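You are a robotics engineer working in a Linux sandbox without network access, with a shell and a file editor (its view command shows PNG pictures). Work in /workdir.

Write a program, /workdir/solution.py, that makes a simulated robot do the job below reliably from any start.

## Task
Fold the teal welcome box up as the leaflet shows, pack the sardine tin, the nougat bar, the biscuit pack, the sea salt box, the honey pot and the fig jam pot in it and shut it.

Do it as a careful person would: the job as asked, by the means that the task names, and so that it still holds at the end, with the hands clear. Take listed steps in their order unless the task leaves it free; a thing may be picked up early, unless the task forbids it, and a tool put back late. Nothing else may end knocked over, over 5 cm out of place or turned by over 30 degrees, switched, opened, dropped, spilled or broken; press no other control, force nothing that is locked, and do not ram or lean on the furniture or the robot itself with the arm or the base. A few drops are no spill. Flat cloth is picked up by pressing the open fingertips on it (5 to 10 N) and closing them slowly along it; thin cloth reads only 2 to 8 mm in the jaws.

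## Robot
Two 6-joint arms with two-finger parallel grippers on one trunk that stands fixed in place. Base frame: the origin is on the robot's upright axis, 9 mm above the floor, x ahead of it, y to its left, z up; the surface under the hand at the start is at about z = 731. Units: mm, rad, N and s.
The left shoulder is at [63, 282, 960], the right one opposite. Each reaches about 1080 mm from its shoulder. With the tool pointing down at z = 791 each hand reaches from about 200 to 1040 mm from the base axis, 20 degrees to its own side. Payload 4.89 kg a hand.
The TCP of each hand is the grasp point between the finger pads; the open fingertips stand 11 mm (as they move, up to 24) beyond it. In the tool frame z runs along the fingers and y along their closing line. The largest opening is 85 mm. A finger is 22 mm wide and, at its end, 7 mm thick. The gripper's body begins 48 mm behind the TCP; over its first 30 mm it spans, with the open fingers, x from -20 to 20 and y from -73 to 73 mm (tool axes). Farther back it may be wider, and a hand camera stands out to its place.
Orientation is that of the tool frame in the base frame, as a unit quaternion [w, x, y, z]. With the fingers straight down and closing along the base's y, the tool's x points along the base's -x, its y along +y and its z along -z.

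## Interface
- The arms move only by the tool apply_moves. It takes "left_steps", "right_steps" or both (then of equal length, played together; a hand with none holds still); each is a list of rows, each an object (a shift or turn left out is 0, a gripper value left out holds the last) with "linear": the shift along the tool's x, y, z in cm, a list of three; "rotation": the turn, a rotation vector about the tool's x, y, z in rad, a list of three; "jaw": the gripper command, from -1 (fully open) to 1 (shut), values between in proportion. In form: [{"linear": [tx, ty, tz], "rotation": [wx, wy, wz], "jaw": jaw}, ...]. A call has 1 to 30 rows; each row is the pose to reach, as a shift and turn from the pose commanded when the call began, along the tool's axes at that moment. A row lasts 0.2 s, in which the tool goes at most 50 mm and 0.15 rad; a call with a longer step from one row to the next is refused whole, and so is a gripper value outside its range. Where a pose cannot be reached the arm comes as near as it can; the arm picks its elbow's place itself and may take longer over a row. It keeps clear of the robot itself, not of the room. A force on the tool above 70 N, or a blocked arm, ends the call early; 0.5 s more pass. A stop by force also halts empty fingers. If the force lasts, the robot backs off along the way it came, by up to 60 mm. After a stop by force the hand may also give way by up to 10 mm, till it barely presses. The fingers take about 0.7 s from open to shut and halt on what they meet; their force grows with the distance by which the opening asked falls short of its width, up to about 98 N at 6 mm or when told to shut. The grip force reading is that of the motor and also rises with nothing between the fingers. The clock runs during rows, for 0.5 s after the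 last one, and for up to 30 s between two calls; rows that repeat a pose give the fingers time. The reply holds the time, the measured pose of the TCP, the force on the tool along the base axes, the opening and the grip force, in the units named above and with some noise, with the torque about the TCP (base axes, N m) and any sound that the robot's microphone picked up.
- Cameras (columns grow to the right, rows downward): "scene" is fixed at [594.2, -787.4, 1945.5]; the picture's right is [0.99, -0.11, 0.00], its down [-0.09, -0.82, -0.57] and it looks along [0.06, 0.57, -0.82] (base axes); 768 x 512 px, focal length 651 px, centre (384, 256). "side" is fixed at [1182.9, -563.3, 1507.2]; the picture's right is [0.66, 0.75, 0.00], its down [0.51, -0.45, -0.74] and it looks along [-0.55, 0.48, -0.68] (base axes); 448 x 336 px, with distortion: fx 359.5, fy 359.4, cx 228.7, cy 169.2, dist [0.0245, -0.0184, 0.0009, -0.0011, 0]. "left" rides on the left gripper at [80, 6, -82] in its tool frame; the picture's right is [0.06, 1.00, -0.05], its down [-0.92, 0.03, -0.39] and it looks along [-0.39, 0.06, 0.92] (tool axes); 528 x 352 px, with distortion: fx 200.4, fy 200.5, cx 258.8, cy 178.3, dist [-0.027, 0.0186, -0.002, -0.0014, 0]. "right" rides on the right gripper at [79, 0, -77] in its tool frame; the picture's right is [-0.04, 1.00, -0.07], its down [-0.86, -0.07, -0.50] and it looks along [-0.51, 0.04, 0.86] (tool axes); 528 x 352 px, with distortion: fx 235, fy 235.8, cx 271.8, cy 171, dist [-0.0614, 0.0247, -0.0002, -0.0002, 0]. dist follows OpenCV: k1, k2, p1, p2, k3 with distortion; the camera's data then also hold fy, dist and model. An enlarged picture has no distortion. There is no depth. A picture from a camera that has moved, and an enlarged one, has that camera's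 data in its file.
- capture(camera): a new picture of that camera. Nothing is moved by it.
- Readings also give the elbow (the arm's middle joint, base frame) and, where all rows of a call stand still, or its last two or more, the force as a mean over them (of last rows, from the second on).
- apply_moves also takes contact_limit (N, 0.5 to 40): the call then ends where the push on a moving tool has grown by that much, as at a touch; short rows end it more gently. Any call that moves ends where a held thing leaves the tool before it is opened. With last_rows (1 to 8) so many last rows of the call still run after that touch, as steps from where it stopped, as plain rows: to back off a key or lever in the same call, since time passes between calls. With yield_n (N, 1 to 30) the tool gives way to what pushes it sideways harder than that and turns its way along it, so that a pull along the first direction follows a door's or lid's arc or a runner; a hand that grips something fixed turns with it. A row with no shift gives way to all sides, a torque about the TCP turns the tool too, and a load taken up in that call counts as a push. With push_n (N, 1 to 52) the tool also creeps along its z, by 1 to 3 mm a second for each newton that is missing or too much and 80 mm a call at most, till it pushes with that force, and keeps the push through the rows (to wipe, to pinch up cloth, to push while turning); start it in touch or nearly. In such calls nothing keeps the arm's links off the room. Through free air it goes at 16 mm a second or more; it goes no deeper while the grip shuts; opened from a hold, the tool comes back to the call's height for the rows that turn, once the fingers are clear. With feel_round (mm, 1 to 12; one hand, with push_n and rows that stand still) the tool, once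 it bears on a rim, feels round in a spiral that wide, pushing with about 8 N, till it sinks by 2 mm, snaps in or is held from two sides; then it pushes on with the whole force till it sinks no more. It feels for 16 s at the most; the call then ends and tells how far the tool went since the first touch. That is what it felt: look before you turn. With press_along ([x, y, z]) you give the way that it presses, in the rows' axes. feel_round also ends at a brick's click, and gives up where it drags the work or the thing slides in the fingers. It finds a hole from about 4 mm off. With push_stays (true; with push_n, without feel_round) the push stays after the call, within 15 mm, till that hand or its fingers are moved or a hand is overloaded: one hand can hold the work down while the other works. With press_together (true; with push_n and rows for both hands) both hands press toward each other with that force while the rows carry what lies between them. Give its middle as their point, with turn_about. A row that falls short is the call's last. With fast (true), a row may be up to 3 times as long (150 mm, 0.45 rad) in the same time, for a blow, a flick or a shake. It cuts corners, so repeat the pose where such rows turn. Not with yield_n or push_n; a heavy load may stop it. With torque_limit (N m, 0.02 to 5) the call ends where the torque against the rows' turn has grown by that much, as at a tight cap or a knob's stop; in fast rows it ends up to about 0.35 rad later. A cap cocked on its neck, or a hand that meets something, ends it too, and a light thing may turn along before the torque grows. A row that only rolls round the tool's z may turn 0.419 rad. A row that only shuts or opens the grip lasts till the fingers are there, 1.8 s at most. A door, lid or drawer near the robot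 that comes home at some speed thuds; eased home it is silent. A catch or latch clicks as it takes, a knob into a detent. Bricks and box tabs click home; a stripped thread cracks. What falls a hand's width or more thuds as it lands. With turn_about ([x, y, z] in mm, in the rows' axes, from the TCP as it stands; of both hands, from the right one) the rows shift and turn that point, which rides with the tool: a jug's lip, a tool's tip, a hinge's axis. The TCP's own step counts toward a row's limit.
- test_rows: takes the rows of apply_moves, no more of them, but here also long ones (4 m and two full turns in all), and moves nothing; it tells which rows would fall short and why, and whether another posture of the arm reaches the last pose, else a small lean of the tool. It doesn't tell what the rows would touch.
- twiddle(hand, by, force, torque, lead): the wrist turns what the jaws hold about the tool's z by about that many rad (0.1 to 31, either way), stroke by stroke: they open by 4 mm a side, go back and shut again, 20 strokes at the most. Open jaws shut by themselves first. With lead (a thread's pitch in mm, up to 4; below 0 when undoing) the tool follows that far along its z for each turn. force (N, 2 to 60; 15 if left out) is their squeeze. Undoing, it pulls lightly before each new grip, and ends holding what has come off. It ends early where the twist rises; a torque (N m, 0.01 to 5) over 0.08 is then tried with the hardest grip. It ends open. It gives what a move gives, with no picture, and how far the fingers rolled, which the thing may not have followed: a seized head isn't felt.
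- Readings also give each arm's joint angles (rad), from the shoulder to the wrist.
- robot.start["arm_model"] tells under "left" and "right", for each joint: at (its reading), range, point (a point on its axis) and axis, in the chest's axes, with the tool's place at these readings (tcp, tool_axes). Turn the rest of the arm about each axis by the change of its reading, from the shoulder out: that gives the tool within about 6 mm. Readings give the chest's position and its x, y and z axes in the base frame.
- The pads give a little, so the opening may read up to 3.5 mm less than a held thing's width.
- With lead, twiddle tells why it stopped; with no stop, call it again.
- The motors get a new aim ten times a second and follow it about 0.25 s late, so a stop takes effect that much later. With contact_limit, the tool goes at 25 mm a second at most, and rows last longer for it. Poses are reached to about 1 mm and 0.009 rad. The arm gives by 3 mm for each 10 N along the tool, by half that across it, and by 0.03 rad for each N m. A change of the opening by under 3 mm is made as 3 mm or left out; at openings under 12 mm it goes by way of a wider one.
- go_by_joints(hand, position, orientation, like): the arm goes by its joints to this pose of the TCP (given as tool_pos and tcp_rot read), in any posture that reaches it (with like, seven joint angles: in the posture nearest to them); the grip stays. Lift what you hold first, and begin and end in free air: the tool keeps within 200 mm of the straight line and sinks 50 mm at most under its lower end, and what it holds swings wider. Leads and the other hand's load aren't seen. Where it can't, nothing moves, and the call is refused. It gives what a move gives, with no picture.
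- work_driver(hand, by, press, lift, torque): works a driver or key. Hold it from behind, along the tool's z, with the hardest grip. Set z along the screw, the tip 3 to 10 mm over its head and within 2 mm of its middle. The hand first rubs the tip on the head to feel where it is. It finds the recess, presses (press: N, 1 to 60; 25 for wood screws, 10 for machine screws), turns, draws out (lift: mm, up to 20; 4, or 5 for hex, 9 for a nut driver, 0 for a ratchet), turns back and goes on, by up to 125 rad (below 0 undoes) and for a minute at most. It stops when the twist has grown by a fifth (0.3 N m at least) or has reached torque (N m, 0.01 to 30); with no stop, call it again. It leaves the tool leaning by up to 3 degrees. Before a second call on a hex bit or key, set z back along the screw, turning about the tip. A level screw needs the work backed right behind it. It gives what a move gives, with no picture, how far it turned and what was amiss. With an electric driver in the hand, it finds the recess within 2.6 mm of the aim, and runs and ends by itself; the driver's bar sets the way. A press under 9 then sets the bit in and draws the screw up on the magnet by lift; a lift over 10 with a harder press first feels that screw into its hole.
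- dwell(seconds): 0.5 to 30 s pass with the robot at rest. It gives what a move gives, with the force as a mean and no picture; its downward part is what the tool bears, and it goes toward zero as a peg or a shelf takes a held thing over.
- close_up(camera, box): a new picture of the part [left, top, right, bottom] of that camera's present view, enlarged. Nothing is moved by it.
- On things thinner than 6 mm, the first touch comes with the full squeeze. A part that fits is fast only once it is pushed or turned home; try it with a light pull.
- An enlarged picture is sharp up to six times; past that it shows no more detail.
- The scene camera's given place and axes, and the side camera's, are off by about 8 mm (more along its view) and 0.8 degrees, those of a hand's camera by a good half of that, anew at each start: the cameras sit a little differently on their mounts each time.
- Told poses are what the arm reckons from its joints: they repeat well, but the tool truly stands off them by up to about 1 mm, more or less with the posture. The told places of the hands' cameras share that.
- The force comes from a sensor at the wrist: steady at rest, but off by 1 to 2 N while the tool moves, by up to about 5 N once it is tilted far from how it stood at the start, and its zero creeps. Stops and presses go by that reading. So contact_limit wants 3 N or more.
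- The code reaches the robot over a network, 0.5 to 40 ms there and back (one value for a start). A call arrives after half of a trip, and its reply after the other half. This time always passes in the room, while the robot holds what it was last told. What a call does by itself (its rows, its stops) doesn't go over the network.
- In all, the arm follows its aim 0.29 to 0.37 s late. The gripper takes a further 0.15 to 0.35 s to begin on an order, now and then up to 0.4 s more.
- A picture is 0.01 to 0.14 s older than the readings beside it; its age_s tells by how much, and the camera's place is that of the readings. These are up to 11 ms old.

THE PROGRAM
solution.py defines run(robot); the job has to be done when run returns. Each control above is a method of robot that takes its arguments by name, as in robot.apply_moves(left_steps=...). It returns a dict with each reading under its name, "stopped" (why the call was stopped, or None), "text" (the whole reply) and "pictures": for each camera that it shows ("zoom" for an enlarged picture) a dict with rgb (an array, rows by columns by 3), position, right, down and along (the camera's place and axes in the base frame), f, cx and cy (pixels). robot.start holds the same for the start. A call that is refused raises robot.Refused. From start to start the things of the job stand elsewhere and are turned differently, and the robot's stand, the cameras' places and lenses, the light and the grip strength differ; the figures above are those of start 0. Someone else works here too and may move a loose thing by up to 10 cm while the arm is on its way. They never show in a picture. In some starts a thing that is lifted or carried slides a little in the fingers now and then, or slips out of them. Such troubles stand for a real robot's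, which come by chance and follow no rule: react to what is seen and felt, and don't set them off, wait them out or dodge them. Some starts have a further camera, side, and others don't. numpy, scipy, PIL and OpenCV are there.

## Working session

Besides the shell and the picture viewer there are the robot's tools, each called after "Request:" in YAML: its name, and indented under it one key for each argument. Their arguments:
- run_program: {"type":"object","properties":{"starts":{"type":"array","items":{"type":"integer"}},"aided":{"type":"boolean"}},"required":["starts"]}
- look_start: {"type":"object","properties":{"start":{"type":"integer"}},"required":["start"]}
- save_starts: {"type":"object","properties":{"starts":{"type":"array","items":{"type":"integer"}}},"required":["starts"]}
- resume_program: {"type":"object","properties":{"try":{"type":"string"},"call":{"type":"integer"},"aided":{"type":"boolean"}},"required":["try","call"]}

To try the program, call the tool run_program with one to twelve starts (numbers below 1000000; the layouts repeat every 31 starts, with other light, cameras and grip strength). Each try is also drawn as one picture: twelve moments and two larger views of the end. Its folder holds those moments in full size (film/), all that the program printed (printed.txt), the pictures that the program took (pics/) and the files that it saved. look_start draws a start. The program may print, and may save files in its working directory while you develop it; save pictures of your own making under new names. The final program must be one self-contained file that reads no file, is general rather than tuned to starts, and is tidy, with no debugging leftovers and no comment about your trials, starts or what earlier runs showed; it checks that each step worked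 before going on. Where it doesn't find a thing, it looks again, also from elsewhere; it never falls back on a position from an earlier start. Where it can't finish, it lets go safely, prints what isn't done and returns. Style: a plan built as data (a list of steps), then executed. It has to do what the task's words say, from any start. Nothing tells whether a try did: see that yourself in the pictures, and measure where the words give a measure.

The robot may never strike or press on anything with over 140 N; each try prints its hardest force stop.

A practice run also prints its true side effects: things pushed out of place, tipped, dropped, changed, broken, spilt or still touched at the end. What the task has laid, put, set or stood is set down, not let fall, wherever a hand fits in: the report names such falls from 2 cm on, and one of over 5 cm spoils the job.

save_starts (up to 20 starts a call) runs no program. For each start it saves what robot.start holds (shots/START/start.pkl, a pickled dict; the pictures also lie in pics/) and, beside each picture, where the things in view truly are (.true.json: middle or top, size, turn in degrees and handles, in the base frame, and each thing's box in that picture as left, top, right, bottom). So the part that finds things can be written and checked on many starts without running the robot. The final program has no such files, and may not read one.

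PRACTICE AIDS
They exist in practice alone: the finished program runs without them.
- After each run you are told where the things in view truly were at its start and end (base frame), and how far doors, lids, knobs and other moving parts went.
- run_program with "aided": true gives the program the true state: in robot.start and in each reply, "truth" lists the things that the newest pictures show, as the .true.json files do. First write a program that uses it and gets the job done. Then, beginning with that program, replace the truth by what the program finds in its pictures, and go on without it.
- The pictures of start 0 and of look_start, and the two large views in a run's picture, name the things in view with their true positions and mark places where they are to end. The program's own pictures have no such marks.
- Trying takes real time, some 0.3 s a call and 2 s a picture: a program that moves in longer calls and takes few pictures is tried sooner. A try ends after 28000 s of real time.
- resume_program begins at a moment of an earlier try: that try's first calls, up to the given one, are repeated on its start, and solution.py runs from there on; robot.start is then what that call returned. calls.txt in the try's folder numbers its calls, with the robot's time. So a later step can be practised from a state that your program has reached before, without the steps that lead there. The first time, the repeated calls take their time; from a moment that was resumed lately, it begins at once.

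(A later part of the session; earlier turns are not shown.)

```bash
cd /workdir; for s in 19 29; do echo == $s; sed -n '/STEP fold_ear far front/,/STEP fold_ear near/p' runs/045_start$s/full.txt | cut -c1-150; done; echo == 0; sed -n '/STEP roll_front/,$p' runs/045_start0/full.txt | cut -c1-130 | head -24;  echo == 13; sed -n '/STEP roll_front/,$p' runs/045_start13/full.txt | cut -c1-130 | head -22; python3 dev/show.py 045_start19,045_start29 'fold_ear far front' 4
```

```text
== 19
STEP fold_ear far front ear after call 87
  c88 t173 l [  3.9 -48.4  77.6] e [  3.4   3.2 -26.2] F [-2.3 -1.5  0.5] w0.0
  c89 t175 l [ -29.3 -169.9  149.9] e [ 0.7  0.1 -0.1] F [-0.1 -0.8 -0.3] w26.0
  c90 t178 r [-0.6 57.8 70.2] e [-0.6 -0.2  0.2] F [ 0.1  0.4 -0.5] w0.0
  c92 t180 r [ 0.1 50.8 16.8] e [ 0.1 -0.3 -0.2] F [0.  0.4 0. ] w0.0
  c93 t182 r [ 0.4 51.   3.8] e [ 0.4 -0.1  3.9] F [2.  3.  8.1] w0.0
  c94 t183 r [ 0.1 51.   3. ] e [-0.3 -0.  -0.8] F [11.6 10.3 49. ] w0.0
  c95 t185 r [ 0.1 50.9  3. ] e [-3.3 -2.9  0. ] F [ 2.9  1.3 50.5] w0.0
  c96 t187 r [ 0.2 50.9  2.9] e [-0.8 -0.2 -0.1] F [ 0.7  1.2 51.2] w0.0
  c98 t190 l [-142.2  -91.8   19.1] e [-1.3 -0.4 -0.7] F [-0.2 -0.8 -0.6] w0.0
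  c99 t193 l [ -61.2 -107.2   29.5] e [15.5  8.9  9.7] F [-0.6 -1.1 -0.8] w0.0 stops so far: 1, the hardest at 73 N stopped in row 14 (left hand): the
  c100 t196 l [-140.8  -94.1   21.8] e [ 0.1 -2.7  2. ] F [-0.2 -0.5 -0.2] w0.0 stops so far: 1, the hardest at 73 N
  c102 t204 l [ -76.2 -115.7   19.4] e [ 0.4  0.4 -0.4] F [ 0.4 -0.7 -0.7] w0.0 stops so far: 1, the hardest at 73 N
  c103 t206 l [-104.8  -99.7  104.9] e [ 0.2  0.3 -0.1] F [-0.6 -1.1 -0.4] w0.0 stops so far: 1, the hardest at 73 N
c87 t206 far front ear FFE=92/24 | FW-1 WT1 FS88 FFE24 FBE-32 NS87 NFE-33 e-16,-64,-3
STEP fold_ear near front ear after call 105
== 29
STEP fold_ear far front ear after call 84
  c85 t162 l [  4.1 -48.1  74.2] e [  3.5   3.  -27.7] F [ 0.  -0.2 -1. ] w0.0
  c86 t164 l [ -31.2 -169.3  150.6] e [-1.2  0.7  0.6] F [-0.5  0.7  0.7] w26.1
  c87 t167 r [ 0.7 57.1 69.4] e [ 0.7 -0.9 -0.6] F [ 0.3  0.1 -1. ] w0.0
  c91 t169 l [ -30.5 -170.4  149.6] e [-0.5 -0.4 -0.4] F [-0.9  0.1  0.6] w26.1
  c92 t171 r [-0.2 58.1 70.2] e [-0.2  0.1  0.2] F [-0.1  0.8 -0.7] w0.0
  c96 t173 r [-0.1 51.  16.8] e [-0.1 -0.1 -0.2] F [ 0.3  0.6 -0.6] w0.0
  c97 t175 r [-0.2 50.9  4.3] e [-0.2 -0.1  4.4] F [1.2 0.9 7.9] w0.0
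  c98 t177 r [-0.5 50.8  3.3] e [-0.3 -0.2 -1. ] F [10.1  8.3 48.6] w0.0
  c99 t178 r [-0.5 50.7  3.3] e [-2.9 -2.2 -0. ] F [ 2.4  2.4 50.3] w0.0
  c101 t182 l [-140.7  -90.9   19.8] e [0.2 0.5 0. ] F [-1.1  0.6  1. ] w0.0
  c102 t185 l [ -62.4 -106.1   32.1] e [14.2  9.9 12.3] F [-0.8 -0.6  1.6] w0.0 stops so far: 1, the hardest at 74 N stopped in row 14 (left hand): th
c84 t185 far front ear  | FS89 FFE68 FBE-32 NS86 e-4,-10,-1
  c104 t187 r [  0.4  60.4 104.6] e [-0.2  0.5  0.9] F [-0.5  0.7 -0.7] w0.0 stops so far: 1, the hardest at 74 N
  c105 t192 l [ 363.  -311.4  347.8] e [ 2.3  3.3 -2.2] F [-1.4  0.3  0.4] w0.0 stops so far: 1, the hardest at 74 N
  c105 t192 r [-14.  392.1 350.4] e [0.2 0.  0.4] F [-1.1 -0.3 -0.7] w0.0 stops so far: 1, the hardest at 74 N
== 0
STEP roll_front  after call 96
  c97 t182 l [  -1.6 -209.     7.6] e [-0.8 -0.4 -0.4] F [-0.1 -0.3  0.7] w26.0
  c98 t184 l [  -1.8 -200.2    0.4] e [-1.  -1.5  1.4] F [-0.2 -6.6  2.8] w26.0
  c99 t187 l [  -1.6 -198.7    6.8] e [-0.5 -3.5 -0.4] F [  1.1 -12.    1.3] w26.0
  c100 t193 l [  -0.6 -165.6  110.6] e [-0.6  0.4  0.6] F [ 0.2 -0.1 -0.1] w26.0
  c101 t197 l [  -0.7 -174.3  110. ] e [-0.7  0.7  0. ] F [ 1.7 -1.2  0.7] w46.8
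  c103 t199 l [   0.4 -165.2   64. ] e [0.4 0.2 0.7] F [ 1.4 -1.2  1.1] w46.8
  c104 t203 l [  0.  -66.9  42.2] e [ 0.  -0.5  4.9] F [ 2.  -3.4 11.5] w47.6
  c105 t204 l [  0.  -66.6  36. ] e [0.  0.2 4.5] F [ 3.7 -1.3 10.2] w45.1
  c107 t207 l [  0.2 -68.   30.3] e [0.2 0.3 3.6] F [ 3.6 -1.6 10.7] w40.9
  c109 t210 l [  0.3 -70.4  23.4] e [0.3 0.5 0.7] F [ 1.  -1.3  3.5] w33.9
  c111 t213 l [  0.2 -73.6  21.8] e [0.2 0.6 1.9] F [ 2.4 -0.3  4.4] w26.9
  c112 t214 l [ -0.1 -75.6  20. ] e [-0.1 -0.9  3. ] F [ 1.5 -2.5  6.8] w22.4
  c113 t216 l [ -0.2 -76.9  19.4] e [-0.2 -0.6  2.4] F [ 0.2 -1.4  6.4] w19.6
  c115 t218 l [ -0.2 -77.9  19.4] e [-0.2 -0.2  1.4] F [ 0.4 -1.2  2.7] w17.1
  c116 t220 l [ -0.2 -79.4  19.2] e [-0.2 -0.1  0.2] F [-1.8 -1.8  0.6] w14.0
  c117 t221 l [ -0.  -80.5  19.1] e [-0.   0.2 -0.9] F [-2.7  0.3 -2.2] w11.2
  c118 t222 l [ -0.2 -81.2  19.2] e [-0.2  1.  -1.8] F [-2.9  3.6 -4.8] w9.5
  c119 t224 l [ -0.1 -81.4  20.9] e [-0.1  1.7 -0.1] F [-1.5  3.  -0.4] w20.4
  c120 t226 l [  0.1 -73.9  69.6] e [ 0.1  0.1 -0.4] F [-0.3 -0.3  0.3] w0.0
  c121 t228 l [ -0.1 -71.6  52.3] e [-0.1  2.4 12.3] F [ 5.3  2.7 26.1] w0.0
  c122 t229 l [  0.  -74.   89.7] e [ 0.   0.  -0.3] F [-0.2  0.2  0.4] w0.0
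  c123 t231 l [   0.3 -165.8   63.2] e [ 0.3 -0.4 -0.1] F [ 1.4 -1.3  1. ] w46.8
  c124 t235 l [ -0.9 -66.4  39.8] e [-0.9 -0.1  2.6] F [ 1.9 -3.4  5.8] w48.4
== 13
STEP roll_front  after call 98
  c99 t196 l [  -0.8 -208.9    7.9] e [ 0.1 -0.2 -0.1] F [0.6 0.1 0.4] w26.0
  c100 t198 l [  -1.3 -200.7    0.8] e [-0.5 -2.   1.8] F [ 1.1 -7.6  3.2] w26.0
  c101 t201 l [  -1.1 -198.9    7.8] e [-0.4 -3.3  0.2] F [-0.4 -9.1  0.9] w26.0
  c102 t207 l [   0.  -166.8  109.7] e [ 0.  -0.3 -0.3] F [ 0.2 -0.1 -0.2] w26.0
  c103 t211 l [  -0.5 -175.1  110.3] e [-0.5  0.4  0.3] F [ 0.4  1.  -0.2] w46.8
  c105 t213 l [   0.1 -165.8   62.8] e [ 0.1  0.  -0.5] F [0.2 0.9 0.3] w46.8
  c106 t217 l [ -0.3 -66.9  40.6] e [-0.3 -0.1  3.3] F [-0.7 -1.   5.8] w47.6
  c107 t219 l [ -0.4 -67.4  34.9] e [-0.4 -0.2  3.4] F [ 1.8 -0.9  6.3] w44.9
  c108 t220 l [ -0.4 -69.   30.4] e [-0.4 -0.1  3.7] F [ 1.5 -0.4  7.8] w41.1
  c109 t222 l [ -0.4 -70.5  25.9] e [-0.4  0.9  3.2] F [0.2 0.6 7.3] w34.9
  c111 t225 l [ -0.4 -74.2  22.2] e [-0.4  0.4  2.2] F [1.1 2.4 6.6] w26.9
  c112 t226 l [ -0.3 -74.7  18.7] e [-0.3  0.5  1.7] F [-0.6  2.4  5.2] w24.0
  c113 t228 l [ -0.1 -75.5  18.1] e [-0.1  1.2  1.1] F [1.  2.4 4.7] w22.4
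  c114 t229 l [ -0.1 -76.5  18.2] e [-0.1  1.8  0.2] F [0.9 4.7 2.7] w21.2
  c115 t230 l [ -0.1 -77.2  18.2] e [-0.1  2.5 -0.8] F [-1.2  6.9  0.4] w20.1
  c116 t232 l [ -0.  -78.2  18.5] e [-0.   3.  -1.5] F [-1.6  8.5 -0.9] w18.0
  c117 t234 l [  0.1 -82.2  19.4] e [ 0.1  0.6 -1.6] F [-1.5  3.9 -1. ] w9.5
  c118 t236 l [ -0.1 -84.1  20.8] e [-0.1 -0.6 -0.2] F [-0.5  0.6 -0.4] w20.1
  c119 t238 l [  0.3 -74.6  69.3] e [ 0.3 -0.1 -0.7] F [-0.3 -0.6 -0.2] w0.0
  c120 t240 l [ -0.5 -71.5  46.1] e [-0.5  3.   6.1] F [ 1.8  7.9 11.9] w0.0 heard: click, click
  c121 t241 l [ -0.2 -74.9  89.4] e [-0.2 -0.4 -0.6] F [-0.2  0.4 -0.1] w0.0
21 left fold_ear far front ear BW0 LBE-32 LS88 RS88 IW0 L-0 WT0 LFE-32 BOX
22 left fold_ear far front ear BW0 RS88 LS88 LBE-32 L-0 FW0 IW0 WT0 BOX
23 left fold_ear far front ear LS88 RS87 BW0 LFE24 FW-1 LBE-32 WT1 RFE-33 BOX
24 scene fold_ear far front ear LS88 RS87 BW0 LFE24 FW-1 LBE-32 WT1 RFE-33 BOX
21 left fold_ear far front ear BW-0 LS88 LBE-32 RBE-28 RS86 L0 IW-0 WT-0 BOX
22 scene fold_ear far front ear BW-0 LS88 LBE-32 RBE-28 RS86 L0 IW-0 WT-0 BOX
23 right fold_ear far front ear BW-0 LS88 LBE-32 RBE-28 RS86 L0 IW-0 WT-0 BOX
24 left fold_ear far front ear BW-0 LBE-32 LS88 RBE-28 RS86 L0 IW-0 WT-0 BOX
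25 scene fold_ear far front ear BW-0 LBE-32 LS88 RBE-28 RS86 L0 IW-0 WT-0 BOX
26 right fold_ear far front ear BW-0 LBE-32 LS88 RBE-28 RS86 L0 IW-0 WT-0 BOX
27 left fold_ear far front ear BW0 RS86 LS88 RBE-28 LBE-32 L-0 FW0 IW-0 BOX
28 scene fold_ear far front ear LFE68 BW0 FW-0 WT1 IW1 LS89 RS86 LBE-32 BOX
```

View /workdir/pics/a.png

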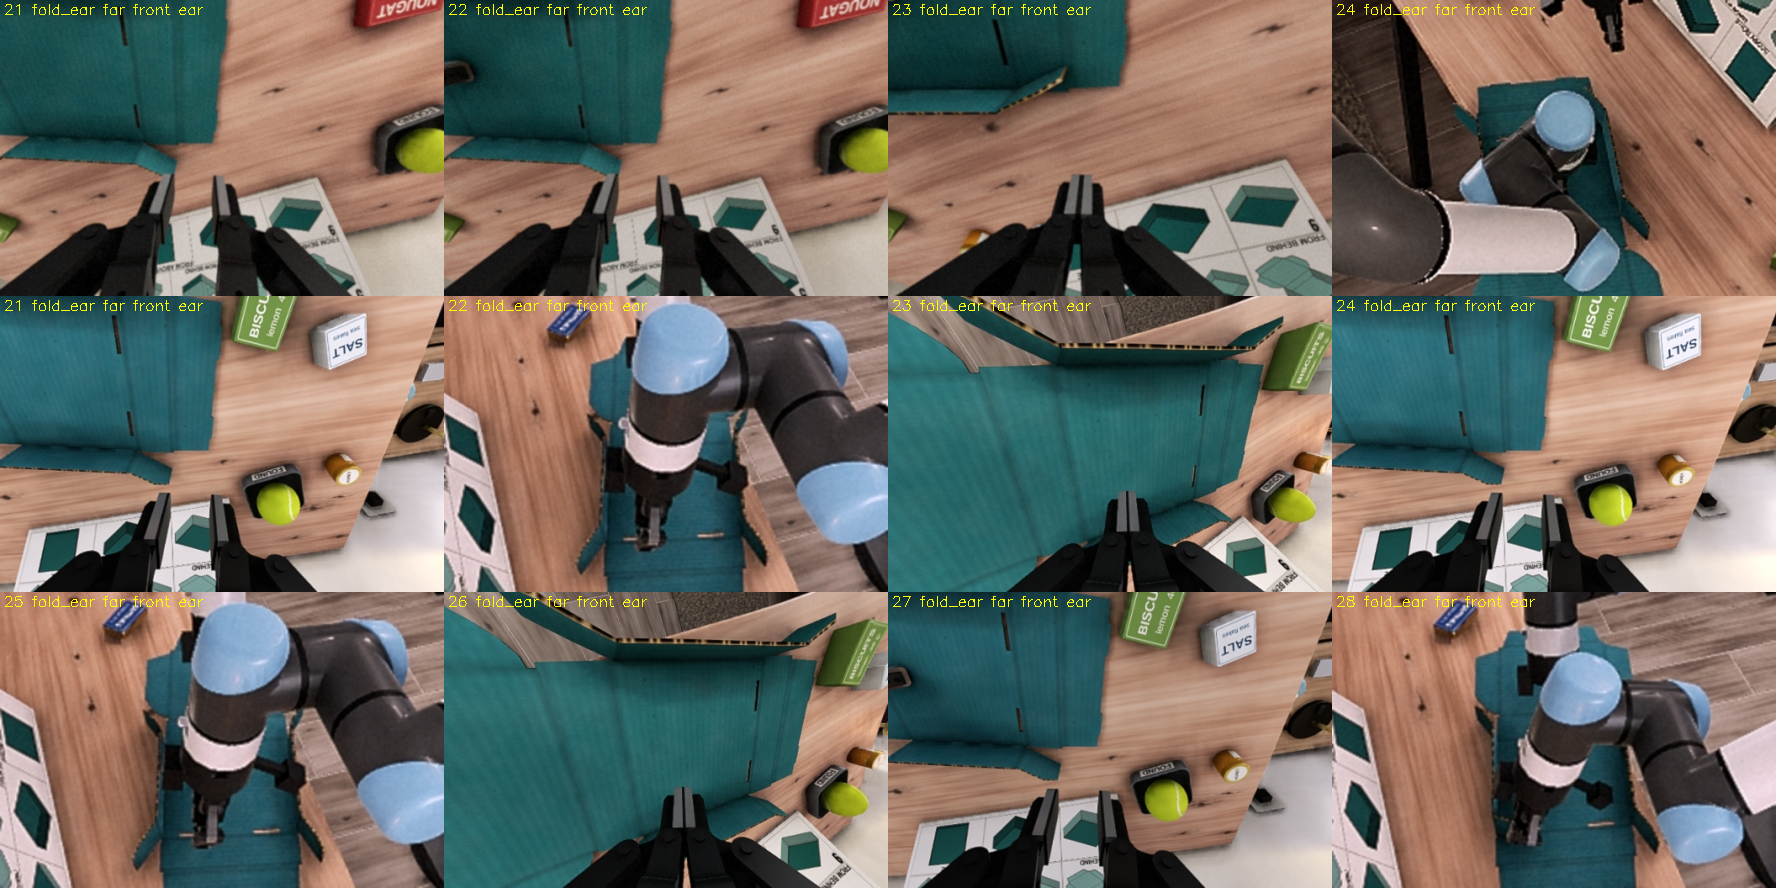

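```bash
cd /workdir && python3 dev/show.py 045_start13 'pack fig' 3 0:9 | cut -c1-60; sed -n '/STEP pack fig/,$p' runs/045_start13/full.txt | cut -c1-170 | head -30; sed -n '/STEP raise_back/,/STEP pack sard/p' runs/045_start13/full.txt | cut -c1-130 | grep -v ' l \['
```

```text
85 left pack fig jam pot WT85 FW89 IW94 RFE90 LFE90 LF59 BOX
86 left pack fig jam pot WT85 FW89 IW94 RFE90 LFE90 LF59 BOX
87 left pack fig jam pot WT85 FW89 IW94 RFE90 LFE90 LF59 BOX
88 left pack fig jam pot WT85 FW89 IW94 RFE90 LFE90 LF59 BOX
89 left pack fig jam pot WT85 RS89 IW94 RBE80 LBE81 LS89 FW8
90 left pack fig jam pot WT85 IW94 LS89 FW89 LBE81 RS89 LFE9
91 left pack fig jam pot WT85 LBE81 LS89 RBE80 IW94 RS89 FW8
92 left pack fig jam pot LF59 RLW90 L22 WT85 BOX
93 right pack fig jam pot LF59 RLW90 L22 WT85 BOX
STEP pack fig jam pot after call 328
  c329 t645 l [   1.7 -325.1  180.2] e [-0.  -0.3  0. ] F [-0.2  1.   0. ] w85.2
  c331 t648 l [  14.  -329.1   78.5] e [ 0.4 -0.4 -0.2] F [-0.1  0.2  0.1] w72.4
  c333 t649 l [  13.4 -329.    44.2] e [-0.4 -0.4  0.5] F [ 0.1 -0.2  0. ] w72.4
  c334 t651 l [  13.4 -328.8   24.1] e [-0.5 -0.2  0.4] F [0.3 0.3 0.2] w72.4
  c335 t652 l [  13.4 -328.6   23.6] e [-0.4 -0.  -0.1] F [ 0.1  0.6 -0.2] w49.1
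  c336 t654 l [  13.3 -328.6   23.2] e [-0.5  0.  -0.5] F [ 0.   0.2 -0.1] w46.4
  c338 t657 l [  13.8 -328.7   23.9] e [-0.  -0.1  0.2] F [0.  0.6 0.4] w45.2
  c339 t658 l [  13.3 -328.7   43.6] e [-0.6 -0.1 -0.1] F [ 0.3  0.4 -0.1] w40.8 stopped in row 2 (left hand): the held thing left the tool; the commanded pose is now the
  c340 t661 l [   2.7 -324.9  180. ] e [ 0.6 -0.1 -0.2] F [0.2 0.3 0. ] w85.2
  c342 t664 l [  12.1 -324.7   79. ] e [-1.2 -0.5  0.3] F [0.2 0.3 0.1] w72.4
  c344 t665 l [  13.2 -324.    44.2] e [-0.1  0.3  0.5] F [-0.2  0.5  0.3] w72.4
  c345 t666 l [  13.  -323.8   23.8] e [-0.2  0.5  0.1] F [-0.2  0.5  0.2] w72.4
  c346 t668 l [  14.  -324.    23.7] e [0.7 0.3 0. ] F [ 0.   0.7 -0.1] w50.3
  c347 t670 l [  14.  -324.    23.1] e [ 0.7  0.3 -0.5] F [-0.   0.4  0. ] w47.3
  c348 t671 l [  13.8 -324.2   23.4] e [ 0.5  0.1 -0.2] F [ 0.1  0.5 -1. ] w44.9
  c349 t673 l [  13.8 -324.2   22.8] e [ 0.5  0.1 -0.9] F [-0.4  0.5 -0.2] w44.9
  c350 t674 l [  14.1 -324.1   44. ] e [0.8 0.2 0.3] F [-0.2  0.4 -0.9] w44.9
  c351 t678 l [ 4.5 18.1 81.8] e [1.5 0.3 0.1] F [ 0.2  0.2 -0.2] w44.9
  c353 t680 l [ 2.5 17.2 81.7] e [-0.5 -0.6  0. ] F [-0.3  0.3 -0.7] w44.9
  c354 t683 l [ 2.3 17.6 25.6] e [-0.7 -0.2 -0.1] F [-0.1 -0.3  0.2] w44.9
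  c355 t685 l [ 2.3 17.6 25.7] e [0.  0.1 0.1] F [0.  0.5 2.8] w49.6
  c356 t686 l [ 2.6 17.3 80.7] e [ 0.3 -0.3 -0. ] F [-0.4  0.3 -0.1] w49.6
  c357 t689 l [ -8.4   8.7 183. ] e [ 0.7  0.3 -0.2] F [-0.3  0.3 -0.5] w85.2
  c359 t691 l [ -5.9  26.1 183.3] e [ 0.  -0.2  0.1] F [-0.4 -0.1  0.3] w85.2
  c361 t694 l [  31.5 -384.2  350.5] e [-0.7  0.4  0.5] F [ 0.1  1.1 -0.3] w0.0
  c361 t694 r [190.6 399.8 349.8] e [ 0.   0.2 -0.2] F [ 0.3  0.9 -1. ] w0.0
  c365 t700 r [-298.5  230.5  174. ] e [-0.4  0.6  0.5] F [ 1.6  3.  -1.5] w85.2
  c367 t704 r [190.7 400.5 349.2] e [ 0.1  0.9 -0.8] F [ 0.5  1.  -0.8] w0.0
  c368 t706 l [  48.5 -295.5  179.5] e [-0.1 -0.3 -0.7] F [-0.2 -0.4 -0.1] w85.2
STEP raise_back  after call 143
  c144 t286 r [ -2.2 357.6   8.2] e [-1.4 -0.6  0.2] F [-0.1  0.1  0.6] w26.0
  c145 t288 r [ -1.  351.7   0.5] e [-0.2  3.5  1.5] F [-0.3  7.6  2.4] w26.0
  c146 t291 r [ -0.7 351.    8.5] e [0.  2.9 0.3] F [-0.5 10.4 -1.2] w26.0
  c148 t301 r [  0.3 356.   70.3] e [ 0.3 -0.4  0.7] F [-0.7  0.6 -0.1] w26.0
  c149 t305 r [  0.3 329.7 230.4] e [ 0.3 -0.3  0.4] F [-0.3  1.4 -0.5] w84.8
c143 t305 raise_back  BW=1/? lid=13/? | FW89 WT94 IW85 FS90 FFE90 FBE81 NS90 NFE90 e-1,1,-1
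STEP take_lid  after call 151
  c152 t311 r [  0.7 223.3 137.9] e [0.7 0.1 0.1] F [-1.   1.1  0. ] w35.5
  c153 t314 r [  0.2 237.2 125.1] e [0.2 3.3 0. ] F [0.1 6.  0.6] w3.6
  c155 t323 r [  0.8 113.4 192.9] e [0.8 0.8 3.6] F [-3.   2.2  3.2] w3.2
c151 t324 take_lid   | FW89 WT85 IW94 lid45 FFE90 NS89 NFE90 e0,5,0
STEP fold_wing far wing after call 157
c157 t344 far wing farW=86/85 | BW46 lid44 FS89 FBE86 farW85 NBE86 e1,7,0
STEP fold_wing near wing after call 165
c165 t378 near wing nearW=83/85 nearW=92/90 | WT85 IW94 BW46 lid44 farW85 NS89 nearW90 e-0,8,0
STEP fold_flap  after call 179
  c187 t392 r [  0.4 117.7 191.7] e [ 0.6  0.  -0.3] F [ 0.2  0.5 -0.8] w12.1
  c188 t394 r [  0.4 120.5 223. ] e [ 0.5 -0.1 -0. ] F [ 2.4  0.1 -0.8] w2.7
  c189 t399 r [  0.3 276.6  72.6] e [ 0.4 -1.5 -0.1] F [-0.1 -6.6  0.1] w2.7
  c190 t401 r [ -0.1 269.1 121.5] e [0.1 0.6 0.5] F [-1.2  1.8  1.3] w2.7
  c191 t404 r [  0.2 268.8 120.9] e [ 0.3  0.3 -0.1] F [0.2 0.3 0. ] w49.6
  c192 t405 r [  0.5 266.  176.9] e [0.6 0.4 0. ] F [ 0.7 -0.2 -0.6] w49.6
  c193 t406 r [ 20.3 250.  230.3] e [0.3 0.  0.3] F [ 0.4  2.  -1.6] w85.2
c179 t410 fold_flap  BW=22/? lid=13/? flap=58/59 | FW89 WT85 IW94 flap59 FS89 FFE90 NS89 NFE90 e-1,-0,-0
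STEP pack sardine tin after call 197
```

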